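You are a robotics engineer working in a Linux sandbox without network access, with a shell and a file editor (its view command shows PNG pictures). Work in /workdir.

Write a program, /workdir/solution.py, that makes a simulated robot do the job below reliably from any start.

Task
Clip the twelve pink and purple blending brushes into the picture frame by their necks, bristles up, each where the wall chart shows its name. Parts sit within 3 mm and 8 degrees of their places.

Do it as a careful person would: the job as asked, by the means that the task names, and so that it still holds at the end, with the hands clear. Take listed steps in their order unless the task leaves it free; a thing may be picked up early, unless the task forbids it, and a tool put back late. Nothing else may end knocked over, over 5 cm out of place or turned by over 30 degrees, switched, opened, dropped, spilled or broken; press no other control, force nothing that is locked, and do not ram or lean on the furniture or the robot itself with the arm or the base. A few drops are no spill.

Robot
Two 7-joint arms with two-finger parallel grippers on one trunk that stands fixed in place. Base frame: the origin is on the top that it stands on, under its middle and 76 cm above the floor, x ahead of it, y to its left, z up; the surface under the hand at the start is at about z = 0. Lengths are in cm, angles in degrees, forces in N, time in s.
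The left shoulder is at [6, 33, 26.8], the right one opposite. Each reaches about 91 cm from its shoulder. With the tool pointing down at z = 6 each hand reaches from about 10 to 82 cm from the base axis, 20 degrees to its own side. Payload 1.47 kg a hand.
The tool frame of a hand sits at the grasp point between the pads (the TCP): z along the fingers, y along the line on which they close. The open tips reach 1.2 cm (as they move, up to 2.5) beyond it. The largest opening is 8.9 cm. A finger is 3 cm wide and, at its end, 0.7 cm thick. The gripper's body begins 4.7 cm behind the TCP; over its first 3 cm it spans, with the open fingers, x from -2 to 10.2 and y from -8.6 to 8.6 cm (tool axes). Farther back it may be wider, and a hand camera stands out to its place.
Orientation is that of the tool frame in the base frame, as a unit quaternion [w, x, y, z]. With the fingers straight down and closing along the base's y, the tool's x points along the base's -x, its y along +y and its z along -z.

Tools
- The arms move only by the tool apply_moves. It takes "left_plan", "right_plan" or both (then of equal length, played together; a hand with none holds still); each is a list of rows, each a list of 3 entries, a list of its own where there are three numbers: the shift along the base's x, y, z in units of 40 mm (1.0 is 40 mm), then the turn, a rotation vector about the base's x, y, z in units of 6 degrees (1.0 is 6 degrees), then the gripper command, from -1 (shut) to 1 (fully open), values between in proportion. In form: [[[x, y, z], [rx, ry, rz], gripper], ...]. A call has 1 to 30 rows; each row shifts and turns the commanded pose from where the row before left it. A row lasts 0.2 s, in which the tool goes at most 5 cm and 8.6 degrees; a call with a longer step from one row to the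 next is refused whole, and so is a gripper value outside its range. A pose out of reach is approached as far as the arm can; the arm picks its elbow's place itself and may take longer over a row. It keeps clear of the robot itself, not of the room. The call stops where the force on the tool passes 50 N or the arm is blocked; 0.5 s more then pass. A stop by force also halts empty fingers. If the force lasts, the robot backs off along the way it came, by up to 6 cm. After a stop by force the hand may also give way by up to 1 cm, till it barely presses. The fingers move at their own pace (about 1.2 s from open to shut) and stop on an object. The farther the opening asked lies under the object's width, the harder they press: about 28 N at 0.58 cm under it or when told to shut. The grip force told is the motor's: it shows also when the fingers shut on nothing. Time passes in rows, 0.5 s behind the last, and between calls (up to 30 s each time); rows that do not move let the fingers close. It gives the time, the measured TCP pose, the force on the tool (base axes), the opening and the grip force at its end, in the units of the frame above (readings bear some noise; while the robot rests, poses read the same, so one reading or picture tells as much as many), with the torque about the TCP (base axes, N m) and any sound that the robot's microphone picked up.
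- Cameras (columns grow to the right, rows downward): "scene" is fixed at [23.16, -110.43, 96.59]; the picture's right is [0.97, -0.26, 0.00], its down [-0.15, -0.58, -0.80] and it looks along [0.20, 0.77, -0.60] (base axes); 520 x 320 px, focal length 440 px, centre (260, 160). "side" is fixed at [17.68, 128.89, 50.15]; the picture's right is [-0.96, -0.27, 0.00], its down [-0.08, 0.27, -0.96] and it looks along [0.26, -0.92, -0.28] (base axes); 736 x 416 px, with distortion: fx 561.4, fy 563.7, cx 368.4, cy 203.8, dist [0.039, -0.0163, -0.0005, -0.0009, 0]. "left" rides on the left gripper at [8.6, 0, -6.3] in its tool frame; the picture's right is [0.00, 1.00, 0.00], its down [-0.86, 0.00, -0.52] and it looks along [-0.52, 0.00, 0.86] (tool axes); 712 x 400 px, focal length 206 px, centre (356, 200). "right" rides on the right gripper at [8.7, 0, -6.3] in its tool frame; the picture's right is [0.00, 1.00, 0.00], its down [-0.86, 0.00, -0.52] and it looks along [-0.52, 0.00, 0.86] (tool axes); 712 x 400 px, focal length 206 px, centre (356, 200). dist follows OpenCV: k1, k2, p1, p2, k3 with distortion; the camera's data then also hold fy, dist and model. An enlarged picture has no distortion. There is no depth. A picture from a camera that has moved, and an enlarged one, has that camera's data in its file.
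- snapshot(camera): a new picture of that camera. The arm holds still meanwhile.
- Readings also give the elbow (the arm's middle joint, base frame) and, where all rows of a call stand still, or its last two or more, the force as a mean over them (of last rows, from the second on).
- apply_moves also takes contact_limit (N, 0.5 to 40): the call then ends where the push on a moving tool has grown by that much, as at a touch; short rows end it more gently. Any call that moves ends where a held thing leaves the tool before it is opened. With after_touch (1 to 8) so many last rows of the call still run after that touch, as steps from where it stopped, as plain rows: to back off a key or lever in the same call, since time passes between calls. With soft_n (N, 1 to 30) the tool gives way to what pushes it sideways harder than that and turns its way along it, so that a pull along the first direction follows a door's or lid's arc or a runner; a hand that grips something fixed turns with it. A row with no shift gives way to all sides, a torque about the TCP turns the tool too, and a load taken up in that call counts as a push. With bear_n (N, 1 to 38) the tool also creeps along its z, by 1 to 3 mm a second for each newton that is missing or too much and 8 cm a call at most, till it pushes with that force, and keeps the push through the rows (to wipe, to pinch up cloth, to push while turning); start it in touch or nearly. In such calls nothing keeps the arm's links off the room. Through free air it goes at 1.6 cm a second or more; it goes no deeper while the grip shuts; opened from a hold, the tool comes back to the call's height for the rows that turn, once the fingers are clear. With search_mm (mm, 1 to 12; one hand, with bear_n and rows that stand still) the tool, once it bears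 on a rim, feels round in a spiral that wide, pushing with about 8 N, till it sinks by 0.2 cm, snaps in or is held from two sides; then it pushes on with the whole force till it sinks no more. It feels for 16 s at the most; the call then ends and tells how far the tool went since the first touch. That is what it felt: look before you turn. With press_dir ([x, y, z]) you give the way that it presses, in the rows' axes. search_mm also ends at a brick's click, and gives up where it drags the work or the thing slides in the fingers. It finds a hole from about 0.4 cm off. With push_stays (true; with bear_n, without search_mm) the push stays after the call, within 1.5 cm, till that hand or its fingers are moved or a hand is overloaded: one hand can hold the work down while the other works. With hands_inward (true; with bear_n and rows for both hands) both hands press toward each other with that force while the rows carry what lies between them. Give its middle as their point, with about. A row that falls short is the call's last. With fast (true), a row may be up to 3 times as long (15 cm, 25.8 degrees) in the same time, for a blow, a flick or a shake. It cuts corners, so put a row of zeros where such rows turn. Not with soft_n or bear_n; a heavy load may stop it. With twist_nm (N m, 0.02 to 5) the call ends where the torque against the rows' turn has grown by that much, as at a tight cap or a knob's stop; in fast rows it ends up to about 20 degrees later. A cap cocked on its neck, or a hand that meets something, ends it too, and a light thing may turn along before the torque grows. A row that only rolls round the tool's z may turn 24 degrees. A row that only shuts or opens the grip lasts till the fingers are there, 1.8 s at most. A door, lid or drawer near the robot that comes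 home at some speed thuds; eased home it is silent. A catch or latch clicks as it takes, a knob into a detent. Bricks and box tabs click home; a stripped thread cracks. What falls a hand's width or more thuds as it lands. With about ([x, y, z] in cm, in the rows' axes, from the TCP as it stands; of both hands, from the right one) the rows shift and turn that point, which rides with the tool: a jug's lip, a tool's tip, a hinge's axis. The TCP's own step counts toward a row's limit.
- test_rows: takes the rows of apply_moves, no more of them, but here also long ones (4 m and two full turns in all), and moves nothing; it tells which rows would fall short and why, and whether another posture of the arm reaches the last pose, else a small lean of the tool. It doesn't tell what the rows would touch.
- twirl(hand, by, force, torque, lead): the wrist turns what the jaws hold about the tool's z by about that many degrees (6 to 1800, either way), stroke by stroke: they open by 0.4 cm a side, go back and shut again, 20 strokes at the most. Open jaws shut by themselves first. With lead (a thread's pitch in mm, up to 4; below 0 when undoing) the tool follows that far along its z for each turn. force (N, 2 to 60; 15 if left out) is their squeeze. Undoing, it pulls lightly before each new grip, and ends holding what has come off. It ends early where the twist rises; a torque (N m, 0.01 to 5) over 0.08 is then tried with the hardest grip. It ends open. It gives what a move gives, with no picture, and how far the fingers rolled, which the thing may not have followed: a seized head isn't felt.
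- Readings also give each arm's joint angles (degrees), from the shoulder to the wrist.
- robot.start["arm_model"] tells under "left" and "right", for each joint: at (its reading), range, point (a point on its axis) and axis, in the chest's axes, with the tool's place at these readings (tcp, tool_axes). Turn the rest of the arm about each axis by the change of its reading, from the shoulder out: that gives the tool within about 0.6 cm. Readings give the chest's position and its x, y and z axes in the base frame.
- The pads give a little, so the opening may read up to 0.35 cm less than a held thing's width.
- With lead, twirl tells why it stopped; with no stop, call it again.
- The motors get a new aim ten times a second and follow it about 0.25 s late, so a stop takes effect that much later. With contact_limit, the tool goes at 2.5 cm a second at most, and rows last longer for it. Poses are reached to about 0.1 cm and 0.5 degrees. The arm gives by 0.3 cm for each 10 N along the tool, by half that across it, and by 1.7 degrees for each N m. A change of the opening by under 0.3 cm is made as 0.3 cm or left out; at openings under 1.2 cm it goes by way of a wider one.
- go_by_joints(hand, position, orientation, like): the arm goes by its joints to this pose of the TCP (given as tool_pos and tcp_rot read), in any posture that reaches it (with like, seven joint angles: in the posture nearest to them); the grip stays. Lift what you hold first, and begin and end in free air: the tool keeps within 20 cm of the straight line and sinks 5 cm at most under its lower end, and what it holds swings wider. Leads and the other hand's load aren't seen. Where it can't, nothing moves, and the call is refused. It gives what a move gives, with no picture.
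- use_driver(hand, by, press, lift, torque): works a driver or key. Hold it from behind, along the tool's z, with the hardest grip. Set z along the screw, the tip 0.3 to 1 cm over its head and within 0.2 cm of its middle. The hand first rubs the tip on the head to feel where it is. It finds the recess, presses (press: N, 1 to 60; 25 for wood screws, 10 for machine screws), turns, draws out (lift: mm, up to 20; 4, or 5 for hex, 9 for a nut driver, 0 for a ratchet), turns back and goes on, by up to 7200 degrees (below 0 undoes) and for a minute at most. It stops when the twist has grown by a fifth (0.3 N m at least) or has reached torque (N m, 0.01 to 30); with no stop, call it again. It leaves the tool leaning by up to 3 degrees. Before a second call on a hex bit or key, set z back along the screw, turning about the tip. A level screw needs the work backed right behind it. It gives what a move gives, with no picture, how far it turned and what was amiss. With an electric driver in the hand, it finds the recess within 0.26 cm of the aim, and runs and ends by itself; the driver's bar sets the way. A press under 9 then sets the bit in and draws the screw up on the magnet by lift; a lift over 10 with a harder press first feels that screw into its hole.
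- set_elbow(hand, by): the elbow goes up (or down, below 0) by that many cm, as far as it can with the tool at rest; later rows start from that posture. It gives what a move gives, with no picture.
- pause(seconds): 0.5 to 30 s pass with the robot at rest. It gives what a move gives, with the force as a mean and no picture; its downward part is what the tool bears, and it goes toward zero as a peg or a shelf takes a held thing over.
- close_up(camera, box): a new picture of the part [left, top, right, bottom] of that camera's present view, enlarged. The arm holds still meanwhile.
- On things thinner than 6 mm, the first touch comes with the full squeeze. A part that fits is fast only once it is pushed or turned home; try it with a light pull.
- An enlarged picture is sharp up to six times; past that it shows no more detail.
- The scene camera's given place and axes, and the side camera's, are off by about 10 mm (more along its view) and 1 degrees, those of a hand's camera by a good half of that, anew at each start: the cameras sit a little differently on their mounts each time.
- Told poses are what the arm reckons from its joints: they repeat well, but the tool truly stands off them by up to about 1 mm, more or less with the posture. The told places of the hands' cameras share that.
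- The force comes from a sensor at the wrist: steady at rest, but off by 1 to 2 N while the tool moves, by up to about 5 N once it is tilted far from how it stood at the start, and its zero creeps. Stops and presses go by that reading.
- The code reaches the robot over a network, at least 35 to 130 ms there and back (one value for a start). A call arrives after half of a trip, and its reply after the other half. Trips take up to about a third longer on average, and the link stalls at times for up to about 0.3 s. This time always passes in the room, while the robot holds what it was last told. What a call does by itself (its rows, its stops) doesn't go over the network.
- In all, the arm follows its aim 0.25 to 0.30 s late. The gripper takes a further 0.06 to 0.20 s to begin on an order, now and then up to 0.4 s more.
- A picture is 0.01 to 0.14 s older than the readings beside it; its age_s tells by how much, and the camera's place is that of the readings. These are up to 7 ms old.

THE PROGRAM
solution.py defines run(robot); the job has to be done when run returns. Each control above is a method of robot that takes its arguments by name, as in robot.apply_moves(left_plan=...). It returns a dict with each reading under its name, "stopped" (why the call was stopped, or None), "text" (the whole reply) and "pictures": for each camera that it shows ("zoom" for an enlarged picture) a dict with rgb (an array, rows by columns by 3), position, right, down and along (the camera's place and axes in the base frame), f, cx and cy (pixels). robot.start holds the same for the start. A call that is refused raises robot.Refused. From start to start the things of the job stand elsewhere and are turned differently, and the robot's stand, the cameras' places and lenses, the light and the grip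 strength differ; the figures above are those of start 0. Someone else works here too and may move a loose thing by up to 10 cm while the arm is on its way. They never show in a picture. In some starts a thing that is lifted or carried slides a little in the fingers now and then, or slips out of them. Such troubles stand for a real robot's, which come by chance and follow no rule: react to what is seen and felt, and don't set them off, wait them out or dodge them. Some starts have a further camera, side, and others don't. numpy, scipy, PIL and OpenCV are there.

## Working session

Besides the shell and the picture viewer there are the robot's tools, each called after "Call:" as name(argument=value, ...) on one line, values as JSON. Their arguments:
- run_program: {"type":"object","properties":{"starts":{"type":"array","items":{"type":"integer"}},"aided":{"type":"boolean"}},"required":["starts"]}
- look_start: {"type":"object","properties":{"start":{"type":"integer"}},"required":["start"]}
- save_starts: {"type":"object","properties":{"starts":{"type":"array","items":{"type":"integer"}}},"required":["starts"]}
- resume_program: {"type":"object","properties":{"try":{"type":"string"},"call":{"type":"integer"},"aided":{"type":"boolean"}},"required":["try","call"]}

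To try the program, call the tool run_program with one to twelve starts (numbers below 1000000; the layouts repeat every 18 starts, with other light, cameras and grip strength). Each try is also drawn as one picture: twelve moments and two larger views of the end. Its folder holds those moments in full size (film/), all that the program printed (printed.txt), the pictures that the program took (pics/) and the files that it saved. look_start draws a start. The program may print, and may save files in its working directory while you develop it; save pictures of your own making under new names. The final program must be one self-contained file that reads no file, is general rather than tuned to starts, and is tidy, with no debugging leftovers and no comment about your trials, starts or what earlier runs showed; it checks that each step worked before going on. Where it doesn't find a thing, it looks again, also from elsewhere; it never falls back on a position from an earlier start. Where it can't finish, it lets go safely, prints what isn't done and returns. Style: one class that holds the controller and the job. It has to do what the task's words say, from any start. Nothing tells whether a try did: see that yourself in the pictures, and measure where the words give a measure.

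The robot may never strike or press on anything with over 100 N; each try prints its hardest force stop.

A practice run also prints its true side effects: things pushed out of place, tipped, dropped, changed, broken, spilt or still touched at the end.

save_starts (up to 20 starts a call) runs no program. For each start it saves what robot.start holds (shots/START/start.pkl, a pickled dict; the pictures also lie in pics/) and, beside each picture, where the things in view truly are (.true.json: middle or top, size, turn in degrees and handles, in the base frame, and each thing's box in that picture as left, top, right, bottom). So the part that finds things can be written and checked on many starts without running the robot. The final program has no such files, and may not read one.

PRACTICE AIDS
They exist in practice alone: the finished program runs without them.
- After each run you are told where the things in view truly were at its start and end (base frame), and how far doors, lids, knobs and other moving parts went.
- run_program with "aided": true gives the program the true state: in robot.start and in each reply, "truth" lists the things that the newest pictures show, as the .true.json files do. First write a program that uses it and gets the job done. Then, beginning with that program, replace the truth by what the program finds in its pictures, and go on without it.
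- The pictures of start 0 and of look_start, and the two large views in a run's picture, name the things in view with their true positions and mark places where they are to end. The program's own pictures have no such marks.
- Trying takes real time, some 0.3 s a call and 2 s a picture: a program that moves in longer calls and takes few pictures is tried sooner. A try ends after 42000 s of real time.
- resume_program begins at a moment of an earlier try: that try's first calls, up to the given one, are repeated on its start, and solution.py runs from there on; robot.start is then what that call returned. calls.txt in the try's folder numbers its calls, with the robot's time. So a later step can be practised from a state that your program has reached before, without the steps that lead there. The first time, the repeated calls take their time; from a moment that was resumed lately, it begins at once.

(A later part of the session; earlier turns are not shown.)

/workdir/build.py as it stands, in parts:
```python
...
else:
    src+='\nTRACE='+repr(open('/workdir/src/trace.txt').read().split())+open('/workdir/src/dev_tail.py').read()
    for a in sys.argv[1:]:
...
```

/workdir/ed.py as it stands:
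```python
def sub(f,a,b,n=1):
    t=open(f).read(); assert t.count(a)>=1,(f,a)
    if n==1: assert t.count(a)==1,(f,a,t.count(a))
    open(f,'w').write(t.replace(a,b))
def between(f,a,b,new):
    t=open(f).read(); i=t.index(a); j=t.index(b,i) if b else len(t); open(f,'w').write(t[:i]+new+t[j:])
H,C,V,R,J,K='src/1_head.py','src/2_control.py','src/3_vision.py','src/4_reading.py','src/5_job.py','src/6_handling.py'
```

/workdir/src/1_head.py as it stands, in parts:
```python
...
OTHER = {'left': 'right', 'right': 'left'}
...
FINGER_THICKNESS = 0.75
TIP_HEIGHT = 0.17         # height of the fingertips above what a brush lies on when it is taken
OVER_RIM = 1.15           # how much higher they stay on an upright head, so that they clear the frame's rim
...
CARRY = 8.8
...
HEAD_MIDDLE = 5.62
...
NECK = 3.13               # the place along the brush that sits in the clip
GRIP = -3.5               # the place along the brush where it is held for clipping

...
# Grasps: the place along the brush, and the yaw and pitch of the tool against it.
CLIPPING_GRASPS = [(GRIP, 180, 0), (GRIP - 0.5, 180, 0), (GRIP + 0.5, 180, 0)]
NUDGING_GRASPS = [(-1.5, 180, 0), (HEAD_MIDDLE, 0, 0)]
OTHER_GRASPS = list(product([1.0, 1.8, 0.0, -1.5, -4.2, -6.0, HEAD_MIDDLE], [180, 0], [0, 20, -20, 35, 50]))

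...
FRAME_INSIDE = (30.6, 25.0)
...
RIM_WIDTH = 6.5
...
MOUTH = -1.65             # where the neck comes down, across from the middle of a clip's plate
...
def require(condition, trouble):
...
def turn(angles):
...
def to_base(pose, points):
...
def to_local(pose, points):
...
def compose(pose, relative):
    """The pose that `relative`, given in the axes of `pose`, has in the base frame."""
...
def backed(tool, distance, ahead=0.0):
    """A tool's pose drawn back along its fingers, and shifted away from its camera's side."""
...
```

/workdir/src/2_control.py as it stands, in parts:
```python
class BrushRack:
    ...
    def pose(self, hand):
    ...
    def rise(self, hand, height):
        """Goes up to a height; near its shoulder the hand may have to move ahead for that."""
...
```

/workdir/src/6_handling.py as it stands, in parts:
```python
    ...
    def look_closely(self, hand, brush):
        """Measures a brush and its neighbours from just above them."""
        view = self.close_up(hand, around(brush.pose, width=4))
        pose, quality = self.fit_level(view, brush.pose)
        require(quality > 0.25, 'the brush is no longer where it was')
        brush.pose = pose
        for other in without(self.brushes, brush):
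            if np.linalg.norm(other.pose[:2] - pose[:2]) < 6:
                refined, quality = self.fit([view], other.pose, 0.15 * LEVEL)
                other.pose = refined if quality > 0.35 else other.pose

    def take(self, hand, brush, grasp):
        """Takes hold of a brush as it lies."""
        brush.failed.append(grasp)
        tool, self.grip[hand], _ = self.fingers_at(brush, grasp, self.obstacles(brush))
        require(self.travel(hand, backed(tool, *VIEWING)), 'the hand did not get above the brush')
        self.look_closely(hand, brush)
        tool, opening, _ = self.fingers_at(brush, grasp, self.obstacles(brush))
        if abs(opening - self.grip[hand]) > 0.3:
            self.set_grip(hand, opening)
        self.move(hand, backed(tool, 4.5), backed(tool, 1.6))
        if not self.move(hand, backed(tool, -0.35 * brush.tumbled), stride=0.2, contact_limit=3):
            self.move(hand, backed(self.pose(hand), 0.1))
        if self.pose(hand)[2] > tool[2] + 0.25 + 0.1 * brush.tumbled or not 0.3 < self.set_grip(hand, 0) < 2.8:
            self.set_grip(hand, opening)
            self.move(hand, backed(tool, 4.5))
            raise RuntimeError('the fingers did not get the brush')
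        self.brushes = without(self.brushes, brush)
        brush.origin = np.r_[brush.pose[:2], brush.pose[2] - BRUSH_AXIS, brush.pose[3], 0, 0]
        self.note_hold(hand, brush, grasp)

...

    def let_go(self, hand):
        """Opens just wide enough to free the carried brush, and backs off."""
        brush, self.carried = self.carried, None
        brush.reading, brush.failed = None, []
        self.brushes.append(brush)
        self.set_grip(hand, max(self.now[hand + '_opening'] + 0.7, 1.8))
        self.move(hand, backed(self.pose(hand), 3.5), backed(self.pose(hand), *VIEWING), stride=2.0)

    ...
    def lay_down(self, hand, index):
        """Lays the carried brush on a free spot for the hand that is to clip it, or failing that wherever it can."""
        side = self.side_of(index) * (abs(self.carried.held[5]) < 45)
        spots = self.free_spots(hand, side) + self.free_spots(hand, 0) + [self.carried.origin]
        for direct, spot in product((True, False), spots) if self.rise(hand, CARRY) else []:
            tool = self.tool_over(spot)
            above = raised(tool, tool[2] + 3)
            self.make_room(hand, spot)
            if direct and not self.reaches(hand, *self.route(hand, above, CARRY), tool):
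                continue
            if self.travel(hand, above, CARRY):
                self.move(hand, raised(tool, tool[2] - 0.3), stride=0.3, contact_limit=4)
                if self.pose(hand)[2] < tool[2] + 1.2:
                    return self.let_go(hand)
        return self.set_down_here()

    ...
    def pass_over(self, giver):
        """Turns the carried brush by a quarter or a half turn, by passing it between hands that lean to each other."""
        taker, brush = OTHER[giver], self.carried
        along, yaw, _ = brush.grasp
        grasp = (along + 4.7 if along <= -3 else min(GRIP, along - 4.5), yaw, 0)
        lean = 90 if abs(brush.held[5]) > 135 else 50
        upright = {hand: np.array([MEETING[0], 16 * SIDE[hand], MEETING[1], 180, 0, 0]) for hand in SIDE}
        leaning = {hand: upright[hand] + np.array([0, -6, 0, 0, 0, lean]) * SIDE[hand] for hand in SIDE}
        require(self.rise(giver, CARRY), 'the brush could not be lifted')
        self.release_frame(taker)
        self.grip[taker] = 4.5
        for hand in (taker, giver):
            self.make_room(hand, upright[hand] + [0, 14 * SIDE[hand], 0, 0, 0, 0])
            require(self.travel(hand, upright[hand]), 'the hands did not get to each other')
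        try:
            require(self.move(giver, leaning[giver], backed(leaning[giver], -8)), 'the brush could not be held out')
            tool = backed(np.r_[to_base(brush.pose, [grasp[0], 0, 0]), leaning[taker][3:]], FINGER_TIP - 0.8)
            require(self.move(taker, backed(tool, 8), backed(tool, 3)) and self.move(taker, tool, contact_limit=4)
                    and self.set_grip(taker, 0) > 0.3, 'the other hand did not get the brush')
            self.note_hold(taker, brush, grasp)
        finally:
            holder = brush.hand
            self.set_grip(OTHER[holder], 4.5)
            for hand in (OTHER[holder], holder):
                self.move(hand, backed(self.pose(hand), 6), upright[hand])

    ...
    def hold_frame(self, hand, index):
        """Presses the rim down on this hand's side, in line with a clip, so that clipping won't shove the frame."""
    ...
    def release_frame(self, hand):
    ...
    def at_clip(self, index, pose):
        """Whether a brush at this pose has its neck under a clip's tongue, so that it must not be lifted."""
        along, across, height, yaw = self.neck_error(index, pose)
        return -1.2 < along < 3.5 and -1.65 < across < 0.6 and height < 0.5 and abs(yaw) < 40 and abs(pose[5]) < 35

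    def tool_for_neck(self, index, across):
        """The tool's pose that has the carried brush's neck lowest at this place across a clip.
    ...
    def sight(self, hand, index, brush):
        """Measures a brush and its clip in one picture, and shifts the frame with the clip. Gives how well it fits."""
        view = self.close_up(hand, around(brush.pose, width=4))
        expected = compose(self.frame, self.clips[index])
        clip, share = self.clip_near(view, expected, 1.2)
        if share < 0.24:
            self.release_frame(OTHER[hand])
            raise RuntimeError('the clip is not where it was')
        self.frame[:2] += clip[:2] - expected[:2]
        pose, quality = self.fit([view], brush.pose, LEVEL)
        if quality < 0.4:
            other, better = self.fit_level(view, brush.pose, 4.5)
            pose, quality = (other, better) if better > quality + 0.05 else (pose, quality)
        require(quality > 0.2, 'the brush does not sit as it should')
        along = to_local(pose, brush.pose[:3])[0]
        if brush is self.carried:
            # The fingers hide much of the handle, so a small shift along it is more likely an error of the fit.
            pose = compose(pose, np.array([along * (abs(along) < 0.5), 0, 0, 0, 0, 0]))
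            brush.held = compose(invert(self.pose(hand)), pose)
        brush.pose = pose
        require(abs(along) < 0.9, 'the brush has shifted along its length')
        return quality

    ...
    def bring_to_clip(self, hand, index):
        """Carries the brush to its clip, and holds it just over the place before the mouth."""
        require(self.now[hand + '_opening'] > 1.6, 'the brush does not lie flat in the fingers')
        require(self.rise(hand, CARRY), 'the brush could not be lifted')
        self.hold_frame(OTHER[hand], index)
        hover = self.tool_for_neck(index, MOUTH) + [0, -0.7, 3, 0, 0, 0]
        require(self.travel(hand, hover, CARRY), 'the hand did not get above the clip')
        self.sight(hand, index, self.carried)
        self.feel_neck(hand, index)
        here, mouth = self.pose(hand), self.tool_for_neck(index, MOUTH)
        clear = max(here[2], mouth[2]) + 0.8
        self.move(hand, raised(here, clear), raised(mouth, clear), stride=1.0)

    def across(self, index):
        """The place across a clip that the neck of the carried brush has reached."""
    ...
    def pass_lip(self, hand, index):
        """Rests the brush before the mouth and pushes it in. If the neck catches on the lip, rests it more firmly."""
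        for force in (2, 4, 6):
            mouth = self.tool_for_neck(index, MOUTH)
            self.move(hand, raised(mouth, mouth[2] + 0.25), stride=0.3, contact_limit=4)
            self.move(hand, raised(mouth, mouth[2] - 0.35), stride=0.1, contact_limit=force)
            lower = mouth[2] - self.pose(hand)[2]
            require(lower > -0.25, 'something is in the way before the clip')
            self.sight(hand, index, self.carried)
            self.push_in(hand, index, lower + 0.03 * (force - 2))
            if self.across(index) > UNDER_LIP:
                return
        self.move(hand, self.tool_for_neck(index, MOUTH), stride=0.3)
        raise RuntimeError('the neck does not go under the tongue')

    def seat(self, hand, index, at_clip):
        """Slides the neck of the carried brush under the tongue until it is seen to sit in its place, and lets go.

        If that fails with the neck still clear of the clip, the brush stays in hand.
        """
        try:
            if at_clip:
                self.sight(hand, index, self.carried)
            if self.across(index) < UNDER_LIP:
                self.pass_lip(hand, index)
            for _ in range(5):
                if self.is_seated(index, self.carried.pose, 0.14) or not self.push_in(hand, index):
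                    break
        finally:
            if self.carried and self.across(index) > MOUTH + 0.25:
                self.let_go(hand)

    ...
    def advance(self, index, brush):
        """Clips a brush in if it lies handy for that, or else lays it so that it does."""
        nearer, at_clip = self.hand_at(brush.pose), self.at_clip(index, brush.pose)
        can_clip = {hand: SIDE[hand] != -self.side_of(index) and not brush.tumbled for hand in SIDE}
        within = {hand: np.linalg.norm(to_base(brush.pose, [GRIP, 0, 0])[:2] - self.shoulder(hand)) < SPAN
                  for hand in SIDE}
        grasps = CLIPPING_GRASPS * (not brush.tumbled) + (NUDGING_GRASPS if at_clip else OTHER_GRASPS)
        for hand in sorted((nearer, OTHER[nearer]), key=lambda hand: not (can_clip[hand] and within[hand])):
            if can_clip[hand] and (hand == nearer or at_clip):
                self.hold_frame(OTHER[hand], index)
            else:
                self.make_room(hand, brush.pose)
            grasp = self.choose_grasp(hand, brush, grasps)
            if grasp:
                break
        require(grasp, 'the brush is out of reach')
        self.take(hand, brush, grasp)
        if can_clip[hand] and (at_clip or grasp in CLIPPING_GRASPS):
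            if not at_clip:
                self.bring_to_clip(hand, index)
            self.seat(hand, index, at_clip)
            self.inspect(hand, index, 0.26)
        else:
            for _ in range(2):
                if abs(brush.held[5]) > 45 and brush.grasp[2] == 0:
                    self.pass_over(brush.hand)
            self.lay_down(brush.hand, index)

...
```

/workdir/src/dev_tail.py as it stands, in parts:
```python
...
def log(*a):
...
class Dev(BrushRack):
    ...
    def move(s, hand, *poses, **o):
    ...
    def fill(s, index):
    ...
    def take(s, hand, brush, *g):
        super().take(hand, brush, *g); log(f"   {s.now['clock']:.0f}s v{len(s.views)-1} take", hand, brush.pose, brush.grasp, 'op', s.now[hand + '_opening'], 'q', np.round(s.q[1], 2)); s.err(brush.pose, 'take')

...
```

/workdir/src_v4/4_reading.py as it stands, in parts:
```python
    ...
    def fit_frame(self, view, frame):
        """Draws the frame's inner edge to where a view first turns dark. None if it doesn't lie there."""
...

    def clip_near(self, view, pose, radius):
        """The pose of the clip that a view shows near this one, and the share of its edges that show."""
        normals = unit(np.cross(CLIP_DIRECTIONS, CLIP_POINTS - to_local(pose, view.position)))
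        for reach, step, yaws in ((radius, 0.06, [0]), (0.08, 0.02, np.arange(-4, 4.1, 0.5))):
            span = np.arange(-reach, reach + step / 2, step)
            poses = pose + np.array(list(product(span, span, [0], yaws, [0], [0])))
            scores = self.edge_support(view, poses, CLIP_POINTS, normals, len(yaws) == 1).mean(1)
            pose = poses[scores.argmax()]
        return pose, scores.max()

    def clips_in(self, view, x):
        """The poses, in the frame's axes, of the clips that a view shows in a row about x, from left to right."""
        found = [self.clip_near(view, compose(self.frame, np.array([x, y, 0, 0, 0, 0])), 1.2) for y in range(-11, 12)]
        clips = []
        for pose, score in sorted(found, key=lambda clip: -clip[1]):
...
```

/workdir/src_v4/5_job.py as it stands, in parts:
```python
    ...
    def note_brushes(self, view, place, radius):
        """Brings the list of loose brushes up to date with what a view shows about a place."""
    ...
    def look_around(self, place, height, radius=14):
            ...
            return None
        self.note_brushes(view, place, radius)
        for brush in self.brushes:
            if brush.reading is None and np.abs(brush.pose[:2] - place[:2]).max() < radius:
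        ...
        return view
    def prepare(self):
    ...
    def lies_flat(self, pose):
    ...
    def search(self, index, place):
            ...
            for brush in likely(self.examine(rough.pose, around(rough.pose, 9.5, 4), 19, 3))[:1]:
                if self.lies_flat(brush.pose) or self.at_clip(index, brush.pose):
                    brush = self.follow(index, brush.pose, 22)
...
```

Call:
resume_program(try="025_start137", call=414, aided=true)

```text
start 137: the program ran to its end; ended at 593 s after 18 calls; force stops 0; side effects: none; picture: runs/027_start137/film.png
truly, at the start (base frame, cm): blending brush middle [32.4, 30.5, 1.2], turned -1.0 degrees; blending brush middle [32.8, 26.9, 1.2], turned 8.0 degrees; blending brush middle [31.6, 22.6, 1.2], turned -11.0 degrees; blending brush middle [27.5, -22.9, 1.2], turned 9.0 degrees; blending brush middle [28.7, -26.0, 1.2], turned -5.0 degrees; blending brush middle [27.8, -29.4, 1.2], turned -1.0 degrees; blending brush middle [17.8, 30.8, 1.2], turned -89.0 degrees; blending brush middle [15.1, -35.4, 1.2], turned -94.0 degrees; blending brush middle [27.6, -32.3, 1.2], turned 1.0 degrees; blending brush middle [27.9, -35.3, 1.2], turned 5.0 degrees; blending brush middle [29.3, -42.7, 1.2], turned 20.0 degrees; blending brush middle [27.2, -37.9, 1.2], turned 4.0 degrees; sixth upper clip tongue middle [50.7, -11.3, 1.6], turned to -0.0 degrees (shut 0.0, open 28.0); sixth lower clip tongue middle [35.4, -10.7, 1.6], turned to -0.0 degrees (shut 0.0, open 28.0); fifth upper clip tongue middle [50.9, -7.6, 1.6], turned to -0.0 degrees (shut 0.0, open 28.0); fifth lower clip tongue middle [35.7, -7.1, 1.6], turned to -0.0 degrees (shut 0.0, open 28.0)
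truly, at the end (base frame, cm): blending brush middle [32.4, 30.5, 1.2], turned -1.0 degrees; blending brush middle [32.8, 26.9, 1.2], turned 8.0 degrees; blending brush middle [31.6, 22.6, 1.2], turned -11.0 degrees; blending brush middle [27.5, -22.9, 1.2], turned 9.0 degrees; blending brush middle [47.8, -9.0, 2.1], turned -2.0 degrees; blending brush middle [47.3, -12.8, 2.1], turned -1.0 degrees; blending brush middle [17.8, 30.8, 1.2], turned -89.0 degrees; blending brush middle [15.1, -35.4, 1.2], turned -94.0 degrees; blending brush middle [27.6, -32.3, 1.2], turned 1.0 degrees; blending brush middle [27.9, -35.3, 1.2], turned 5.0 degrees; blending brush middle [32.5, -8.1, 2.1], turned -1.0 degrees; blending brush middle [27.2, -37.9, 1.2], turned 4.0 degrees; label strip middle [30.8, -53.6, 0.1], its own corners [[31.3, -50.3, 0.3], [29.4, -56.6, 0.3], [30.3, -56.9, 0.3], [32.1, -50.6, 0.3]], 100% lying open; blank card middle [25.0, 46.5, 0.0], turned -86.0 degrees; label strip middle [26.2, -50.6, 0.1], its own corners [[24.1, -47.5, 0.1], [27.5, -54.1, 0.1], [28.3, -53.7, 0.1], [24.9, -47.1, 0.1]], 100% lying open; label strip middle [23.0, -51.3, 0.0], its own corners [[21.6, -47.8, 0.1], [23.5, -55.1, 0.1], [24.3, -54.8, 0.1], [22.5, -47.6, 0.1]], 100% lying open
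truly, parts that move: sixth upper clip tongue turns from 0 (shut) to 28 (open) degrees: -0 at the start, -0 to 4.3 on the way, -0 at the end; sixth lower clip tongue turns from 0 (shut) to 28 (open) degrees: -0 at the start, -0 to -0 on the way, -0 at the end; fifth upper clip tongue turns from 0 (shut) to 28 (open) degrees: -0 at the start, -0 to -0 on the way, -0 at the end; fifth lower clip tongue turns from 0 (shut) to 28 (open) degrees: -0 at the start, -0 to -0 on the way, -0 at the end; first upper clip tongue turns from 0 (shut) to 28 (open) degrees: -0 at the start, -0 to -0 on the way, -0 at the end; second upper clip tongue turns from 0 (shut) to 28 (open) degrees: -0 at the start, -0 to -0 on the way, -0 at the end; fourth upper clip tongue turns from 0 (shut) to 28 (open) degrees: -0 at the start, -0 to -0 on the way, -0 at the end; third upper clip tongue turns from 0 (shut) to 28 (open) degrees: -0 at the start, -0 to -0 on the way, -0 at the end
Not done: clips [1, 2, 3, 4, 7, 8, 9, 10, 12].
real 45 clock 593.2 views 4 calls 15
```

```bash
cd /workdir; head -24 runs/027_start137/log.txt | sed 's/  */ /g' | cut -c1-220
```

```text
 577s v0 take right [ 47.33 -13.69 1.48 4.36 0. -0. ] (5.62, 0, 0) op 2.35 q 0.74
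 true take [ 47.3 -13.5 2.1 4. 1. ] seen-true [ 0.03 -0.19 -0. 0.36]
[-5.6 0. -3.38 0. 0.11 0.12] [-0.1, 1.4, 0.0] 27.7
 sight [ 0.13 -0.39 -0. 5.59] frame+ [-0.12 -0.96] held [-5.6 0.03 -3.38 -0.33 0.11 0.12] op 2.35 F [-0.1, 1.4, 0.0] Fh [-1.4, -5.6, 18.4] q [0.43 0.64]
 true [ 47.3 -13.5 2.1 4. 1. ] seen-true [ 0.03 -0.16 -0. 0.02]
 push 0.0 F [-0.1, 1.4, 0.0]
 sight [-0.01 0.01 0.05 0.25] frame+ [ 0. -0.02] held [-5.6 0.01 -3.38 -0.39 0.11 0.12] op 2.35 F [-0.1, 0.1, 0.1] Fh [-1.4, -5.6, 18.3] q [0.45 0.7 ]
 true [ 47.2 -12.8 2.2 -1. 1. ] seen-true [-0. -0.19 -0.04 -0.31]
 let go right [ 47.19 -12.99 1.54 -1.31 0.22 0. ] [ 39. 24. -17. 119. 11. 39. -164.]
 sight [-0.09 -0.07 0. 0.22] frame+ [0.06 0.02] held [-5.6 0.01 -3.38 -0.39 0.11 0.12] op 3.0 F [-0.5, -0.1, 0.0] Fh [-1.3, -5.6, 18.2] q [0.52 0.73]
 true [ 47.2 -12.9 2.1 -1. 4. ] seen-true [-0.03 -0.14 0. -0.34]
mount {'left': array([ 0.05, -0.61, 0.39, -0.61, -0.26, 0.18]), 'right': array([ 0.31, -0.13, -0.41, -0.06, 0.12, -0.59])} frame [39.8 -2.96 0.9 -1.06 0. 0. ]
clips [ 50.83 7.12 1.44 50.74 2.74 -0.06 50.74 -1.6 -1.06 50.64 -6.22 -2.56 50.62 -9.56 -1.56 50.39 -13.22 -1.56 35.3 6.08 -1.56 35.36 2.2 -3.06 35.24 -1.66 -0.06 35.31 -5.54 -1.56 35.3
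 -9.12 0.44 34.96 -12.77 -2.06]
```

```bash
cd /workdir; cat > tmp/e5.py <<'EOF'
from ed import *
sub(H,"TIP_HEIGHT = 0.17 ","TIP_HEIGHT = 0.14 ")
sub(H,"GRIP = -3.5 ","GRIP = -3.7 ")
sub(H,"(GRIP - 0.5, 180, 0), (GRIP + 0.5, 180, 0)]","(GRIP - 0.5, 180, 0), (GRIP + 0.4, 180, 0)]")
sub(H,"-1.5, -4.2, -6.0, HEAD_MIDDLE]","-1.5, -4.4, -6.0, HEAD_MIDDLE]")
sub(R,"    def clip_near(self",'''    def on_frame(self, pose):
        return (np.abs(to_local(self.frame, np.r_[pose[:2], 0])[:2]) < np.array(FRAME_INSIDE) / 2 + RIM_WIDTH).all()

    def clip_near(self''')
sub(R,"    def clips_in(self",'''    def align_frame(self, view, index, least):
        """Shifts the frame to where a view shows one of its clips. False if less than this share of the clip shows."""
        expected = compose(self.frame, self.clips[index])
        clip, share = self.clip_near(view, expected, 1.2)
        if share > least:
            self.frame[:2] += clip[:2] - expected[:2]
        return share > least

    def clips_in(self''')
sub(K,"""        expected = compose(self.frame, self.clips[index])
        clip, share = self.clip_near(view, expected, 1.2)
        if share < 0.24:
            self.release_frame(OTHER[hand])
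            raise RuntimeError('the clip is not where it was')
        self.frame[:2] += clip[:2] - expected[:2]
""","""        if not self.align_frame(view, index, 0.24):
            self.release_frame(OTHER[hand])
            raise RuntimeError('the clip is not where it was')
""")
sub(K,"""        brush.pose = pose
        for other in without""","""        brush.pose = pose
        neck = to_local(self.frame, to_base(pose, [NECK, 0, 0]))
        distances = [np.linalg.norm(clip[:2] - neck[:2]) for clip in self.clips]
        if min(distances) < 3.5:
            self.align_frame(view, int(np.argmin(distances)), 0.36)
        for other in without""")
sub(K,'"""Measures a brush and its neighbours from just above them."""','"""Measures a brush, its neighbours and any clip by its neck from just above them."""')
sub(K,"""            self.move(hand, backed(self.pose(hand), 0.1))
        if self.pose(hand)[2] > tool[2] + 0.25""","""            self.move(hand, backed(self.pose(hand), 0.1))
        elif self.pose(hand)[2] > tool[2] + 0.06:
            self.move(hand, tool, contact_limit=3)
        if self.pose(hand)[2] > tool[2] + 0.25""")
sub(J,"""        self.note_brushes(view, place, radius)
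""","""        frame = self.fit_frame(view, self.frame) if self.on_frame(place) else None
        self.frame = self.frame if frame is None else frame
        self.note_brushes(view, place, radius)
""")
sub(J,"if self.lies_flat(brush.pose) or self.at_clip(index, brush.pose):","if self.lies_flat(brush.pose) or (self.at_clip(index, brush.pose) and abs(brush.pose[5]) < 30):")
sub(K,"-1.65 < across < 0.6 and height < 0.5 and abs(yaw) < 40 and abs(pose[5]) < 35","-1.6 < across < 0.6 and height < 0.6 and abs(yaw) < 40")
sub(K,"    def let_go(self",'''    def lift(self, hand):
        """Lifts the carried brush. Where it could catch on the frame and lever it, the other hand lets go of that."""
        if self.on_frame(self.carried.pose):
            self.release_frame(OTHER[hand])
        return self.rise(hand, CARRY)

    def let_go(self''')
sub(K,"if self.rise(hand, CARRY) else []","if self.lift(hand) else []")
sub(K,"require(self.rise(giver, CARRY), 'the brush could not be lifted')","require(self.lift(giver), 'the brush could not be lifted')")
sub(K,"require(self.rise(hand, CARRY), 'the brush could not be lifted')","require(self.lift(hand), 'the brush could not be lifted')")
sub(K,"lower + 0.03 * (force - 2))","lower + 0.025 * force)")
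sub(K,"""            if can_clip[hand] and (hand == nearer or at_clip):
""","""            if at_clip or (can_clip[hand] and hand == nearer and not self.on_frame(brush.pose)):
""")
sub(K,"(NUDGING_GRASPS if at_clip else OTHER_GRASPS)","(NUDGING_GRASPS if at_clip and not brush.tumbled else OTHER_GRASPS)")
sub(K,"        grasps = CLIPPING_GRASPS * (not brush.tumbled) + (NUDGING_GRASPS if at_clip and not brush.tumbled else OTHER_GRASPS)\n",
      "        grasps = OTHER_GRASPS if brush.tumbled else CLIPPING_GRASPS + (NUDGING_GRASPS if at_clip else OTHER_GRASPS)\n")
sub(K,"""        else:
            for _ in range(2):
                if abs(brush.held[5])""","""        else:
            if at_clip:
                out = turn(self.frame[3:]) @ [0, MOUTH - 0.5 - self.across(index), 0.4]
                self.move(hand, self.pose(hand) + np.r_[out, 0, 0, 0], stride=0.2, contact_limit=10)
            for _ in range(2):
                if abs(brush.held[5])""")
sub('src/dev_tail.py',"""        super().take(hand, brush, *g); log(""","""        try: super().take(hand, brush, *g)
        except RuntimeError: log('      failed take', hand, g, brush.pose, s.pose(hand)); raise
        log(""")
EOF
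python tmp/e5.py
cat > tmp/sixth.py <<'EOF'

def _job(s):
    s.prepare()
    for index in (4, 10): s.fill(index)
    for index, n in ((5, 7), (11, 3)):
        for k in range(n):
            s.fill(index)
            if index not in s.clipped: break
            if k == n - 1: break
            brush = s.last_seen[index]; s.clipped.discard(index); s.brushes.append(brush); brush.failed = []
            log('   UNCLIP')
            try:
                s.hold_frame('left', index)
                s.take('right', brush, (HEAD_MIDDLE, 0, 0))
                s.move('right', *[s.tool_for_neck(index, a) for a in (-0.4, -0.8, -1.2, -1.45, MOUTH, MOUTH - 0.2)], stride=0.2)
                if k % 3 == 1:
                    s.move('right', s.pose('right') + [0, -0.5 * (k > 2), 1.5 * (k > 2), 0, 0, 0], stride=0.3); s.let_go('right'); log('   LEFT AT MOUTH')
                else: s.lay_down('right', index)
            except RuntimeError as e: log('unclip failed', e)
Dev.do_job = _job
Dev.patience = 9
EOF
python build.py tmp/sixth.py
```

```text
1705 lines
missing: set()
undefined __class__ g
```

Call:
run_program(starts=[131,137], aided=true)

```text
start 131: the program ran to its end; ended at 1185 s after 825 calls; force stops 0; side effects: brush yellow tipped; brush olive tipped; brush olive was pushed out of place; brush grass was pushed out of place; brush denim was pushed out of place; brush green was pushed out of place; picture: runs/028_start131/film.png
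truly, at the start (base frame, cm): blending brush middle [37.4, 25.5, 1.2], turned -1.0 degrees; blending brush middle [37.8, 21.9, 1.2], turned 8.0 degrees; blending brush middle [36.6, 17.6, 1.2], turned -11.0 degrees; blending brush middle [32.5, -27.9, 1.2], turned 9.0 degrees; blending brush middle [33.7, -31.0, 1.2], turned -5.0 degrees; blending brush middle [32.8, -34.4, 1.2], turned -1.0 degrees; blending brush middle [20.3, 24.0, 1.2], turned -107.0 degrees; blending brush middle [18.6, -38.2, 1.2], turned -63.0 degrees; blending brush middle [32.9, -37.3, 1.2], turned 0.0 degrees; blending brush middle [32.9, -40.3, 1.2], turned 5.0 degrees; blending brush middle [40.3, -47.4, 1.2], turned 5.0 degrees; blending brush middle [32.2, -42.9, 1.2], turned 4.0 degrees; first lower clip tongue middle [40.4, 3.4, 1.6], turned to -0.0 degrees (shut 0.0, open 28.0); second lower clip tongue middle [40.5, -0.5, 1.6], turned to -0.0 degrees (shut 0.0, open 28.0); first upper clip tongue middle [55.7, 4.4, 1.6], turned to -0.0 degrees (shut 0.0, open 28.0); second upper clip tongue middle [55.7, -0.1, 1.6], turned to -0.0 degrees (shut 0.0, open 28.0)
truly, at the end (base frame, cm): blending brush middle [37.4, 25.5, 1.2], turned -1.0 degrees; blending brush middle [37.8, 21.9, 1.2], turned 8.0 degrees; blending brush middle [36.6, 17.6, 1.2], turned -11.0 degrees; blending brush middle [69.9, -57.1, 1.2], turned -135.0 degrees; blending brush middle [60.2, -38.4, 3.0], turned -97.0 degrees; blending brush middle [57.2, -39.0, 3.0], turned -108.0 degrees; blending brush middle [20.3, 24.0, 1.2], turned -107.0 degrees; blending brush middle [28.2, -61.8, 1.2], turned 4.0 degrees; blending brush middle [35.1, -46.7, 1.2], turned 25.0 degrees; blending brush middle [35.2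, -49.0, 1.2], turned 23.0 degrees; blending brush middle [56.2, -23.3, 2.6], turned -83.0 degrees; blending brush middle [34.8, -51.5, 1.2], turned 23.0 degrees; label strip middle [31.2, -55.6, 0.1], its own corners [[27.9, -53.7, 0.1], [33.8, -58.3, 0.1], [34.4, -57.6, 0.1], [28.5, -53.0, 0.1]], 100% lying open; label strip middle [25.2, -57.3, 0.1], its own corners [[21.7, -57.5, 0.3], [28.7, -58.1, 0.2], [28.7, -57.2, 0.2], [21.8, -56.6, 0.3]], 100% lying open; label strip middle [24.0, -58.2, 0.1], its own corners [[21.2, -56.0, 0.2], [26.0, -61.1, 0.2], [26.7, -60.5, 0.2], [21.9, -55.4, 0.2]], 100% lying open; label strip middle [35.8, -58.6, 0.1], its own corners [[35.1, -55.4, 0.3], [35.6, -61.9, 0.3], [36.5, -61.8, 0.3], [36.0, -55.3, 0.3]], 100% lying open
truly, parts that move: first lower clip tongue turns from 0 (shut) to 28 (open) degrees: -0 at the start, -0 to -0 on the way, -0 at the end; second lower clip tongue turns from 0 (shut) to 28 (open) degrees: -0 at the start, -0 to -0 on the way, -0 at the end; first upper clip tongue turns from 0 (shut) to 28 (open) degrees: -0 at the start, -0 to -0 on the way, -0 at the end; second upper clip tongue turns from 0 (shut) to 28 (open) degrees: -0 at the start, -0 to -0 on the way, -0 at the end; sixth lower clip tongue turns from 0 (shut) to 28 (open) degrees: -0 at the start, -0 to -0 on the way, -0 at the end; fifth lower clip tongue turns from 0 (shut) to 28 (open) degrees: -0 at the start, -0 to -0 on the way, -0 at the end; loose clip tongue turns from 0 (shut) to 28 (open) degrees: -0 at the start, -0 to -0 on the way, -0 at the end; fourth upper clip tongue turns from 0 (shut) to 28 (open) degrees: -0 at the start, -0 to -0 on the way, -0 at the end
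Clip 6: the frame was not found.
Clip 6: the frame was not found.
Clip 6: the frame was not found.
Clip 12: the frame was not found.
Clip 12: the frame was not found.
Clip 12: the frame was not found.
Clip 12: the frame was not found.
Clip 12: the frame was not found.
Clip 12: the frame was not found.
Traceback (most recent call last):
  File "solution.py", line 1675, in run
    d.run()
    ~~~~~^^
  File "solution.py", line 1543, in run
    self.attempt('Stopped early', self.do_job)
    ~~~~~~~~~~~~^^^^^^^^^^^^^^^^^^^^^^^^^^^^^^
  File "solution.py", line 1538, in attempt
    step(*arguments, **options)
    ~~~~^^^^^^^^^^^^^^^^^^^^^^^
  File "solution.py", line 1691, in _job
    s.fill(index)
    ~~~~~~^^^^^^^
  File "solution.py", line 1620, in fill
    r = super().fill(index)
  File "solution.py", line 1493, in fill
    self.advance(index, brush)
    ~~~~~~~~~~~~^^^^^^^^^^^^^^
  File "solution.py", line 1615, in advance
    if getattr(s, 'troubles', 0) >= getattr(s, 'patience', 25): raise KeyError('too many troubles')
                                                                ^^^^^^^^^^^^^^^^^^^^^^^^^^^^^^^^^^^
KeyError: 'too many troubles'
real 2661 clock 1184.8 views 196 calls 549

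start 137: the program ran to its end; ended at 1216 s after 859 calls; force stops 0; side effects: none; picture: runs/028_start137/film.png
truly, at the start (base frame, cm): blending brush middle [32.4, 30.5, 1.2], turned -1.0 degrees; blending brush middle [32.8, 26.9, 1.2], turned 8.0 degrees; blending brush middle [31.6, 22.6, 1.2], turned -11.0 degrees; blending brush middle [27.5, -22.9, 1.2], turned 9.0 degrees; blending brush middle [28.7, -26.0, 1.2], turned -5.0 degrees; blending brush middle [27.8, -29.4, 1.2], turned -1.0 degrees; blending brush middle [17.8, 30.8, 1.2], turned -89.0 degrees; blending brush middle [15.1, -35.4, 1.2], turned -94.0 degrees; blending brush middle [27.6, -32.3, 1.2], turned 1.0 degrees; blending brush middle [27.9, -35.3, 1.2], turned 5.0 degrees; blending brush middle [29.3, -42.7, 1.2], turned 20.0 degrees; blending brush middle [27.2, -37.9, 1.2], turned 4.0 degrees; sixth upper clip tongue middle [50.7, -11.3, 1.6], turned to -0.0 degrees (shut 0.0, open 28.0); sixth lower clip tongue middle [35.4, -10.7, 1.6], turned to -0.0 degrees (shut 0.0, open 28.0); fifth upper clip tongue middle [50.9, -7.6, 1.6], turned to -0.0 degrees (shut 0.0, open 28.0); fifth lower clip tongue middle [35.7, -7.1, 1.6], turned to -0.0 degrees (shut 0.0, open 28.0)
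truly, at the end (base frame, cm): blending brush middle [32.4, 30.5, 1.2], turned -1.0 degrees; blending brush middle [32.8, 26.9, 1.2], turned 8.0 degrees; blending brush middle [31.6, 22.6, 1.2], turned -11.0 degrees; blending brush middle [27.5, -22.9, 1.2], turned 9.0 degrees; blending brush middle [47.4, -9.4, 2.1], turned 0.0 degrees; blending brush middle [46.9, -13.0, 2.1], turned -3.0 degrees; blending brush middle [17.8, 30.8, 1.2], turned -89.0 degrees; blending brush middle [15.1, -35.4, 1.2], turned -94.0 degrees; blending brush middle [27.6, -32.3, 1.2], turned 1.0 degrees; blending brush middle [27.9, -35.3, 1.2], turned 5.0 degrees; blending brush middle [32.1, -8.0, 2.1], turned -2.0 degrees; blending brush middle [31.6, -11.6, 2.1], turned -5.0 degrees; label strip middle [30.8, -53.6, 0.1], its own corners [[31.3, -50.3, 0.3], [29.4, -56.6, 0.3], [30.3, -56.9, 0.3], [32.1, -50.6, 0.3]], 100% lying open; blank card middle [25.0, 46.5, 0.0], turned -86.0 degrees; label strip middle [26.2, -50.6, 0.1], its own corners [[24.1, -47.5, 0.1], [27.5, -54.1, 0.1], [28.3, -53.7, 0.1], [24.9, -47.1, 0.1]], 100% lying open; label strip middle [23.0, -51.3, 0.0], its own corners [[21.6, -47.8, 0.1], [23.5, -55.1, 0.1], [24.3, -54.8, 0.1], [22.5, -47.6, 0.1]], 100% lying open
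truly, parts that move: sixth upper clip tongue turns from 0 (shut) to 28 (open) degrees: -0 at the start, -0 to 18.2 on the way, -0 at the end; sixth lower clip tongue turns from 0 (shut) to 28 (open) degrees: -0 at the start, -0 to -0 on the way, -0 at the end; fifth upper clip tongue turns from 0 (shut) to 28 (open) degrees: -0 at the start, -0 to 1.8 on the way, -0 at the end; fifth lower clip tongue turns from 0 (shut) to 28 (open) degrees: -0 at the start, -0 to -0 on the way, -0 at the end; loose clip tongue turns from 0 (shut) to 28 (open) degrees: -0 at the start, -0 to -0 on the way, -0 at the end; loose clip tongue turns from 0 (shut) to 28 (open) degrees: -0 at the start, -0 to -0 on the way, -0 at the end; loose clip tongue turns from 0 (shut) to 28 (open) degrees: -0 at the start, -0 to -0 on the way, -0 at the end; loose clip tongue turns from 0 (shut) to 28 (open) degrees: -0 at the start, -0 to -0 on the way, -0 at the end
Clip 6: the neck does not go under the tongue.
Clip 6: the brush does not sit as it should.
Clip 6: something is in the way before the clip.
Not done: clips [1, 2, 3, 4, 7, 8, 9, 10].
real 2115 clock 1216.2 views 196 calls 673
```

```bash
cd /workdir; ls; ls -d runs/* 2>/dev/null | tail -12; cat lg.sh; wc -l src/*
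```

```text
base.txt
build.py
cal1.py
det1.py
det2.py
dev_base.py
dv.py
ed.py
geo.py
lg.sh
mkresume.py
mod1.py
mont.py
pics
runs
shots
show.py
solution.py
src
src_v1
src_v2
src_v3
src_v4
st.py
start0
t1.py
t10.py
t11.py
t12.py
t13.py
t14.py
t15.py
t16.py
t17.py
t18.py
t19.py
t2.py
t20.py
t21.py
t22.py
t23.py
t24.py
t25.py
t26.py
t27.py
t3.py
t4.py
t5.py
t6.py
t7.py
t8.py
t9.py
tmp
tv.py
runs/023_start127
runs/023_start131
runs/023_start134
runs/023_start137
runs/024_start131
runs/024_start137
runs/025_start131
runs/025_start137
runs/026_start137
runs/027_start137
runs/028_start131
runs/028_start137
#!/bin/bash
# lg.sh RUN from to : condensed log
grep -v "^ *true\|sight\|push \|tip \|SOUND" runs/$1/log.txt | sed -n "$2,$3p" | sed 's/  */ /g; s/\[ /[/g; s/ \]/]/g' | cut -c1-${4:-190}
  227 src/1_head.py
  147 src/2_control.py
  327 src/3_vision.py
  197 src/4_reading.py
  187 src/5_job.py
  464 src/6_handling.py
  133 src/dev_tail.py
    0 src/trace.txt
 1682 total
```

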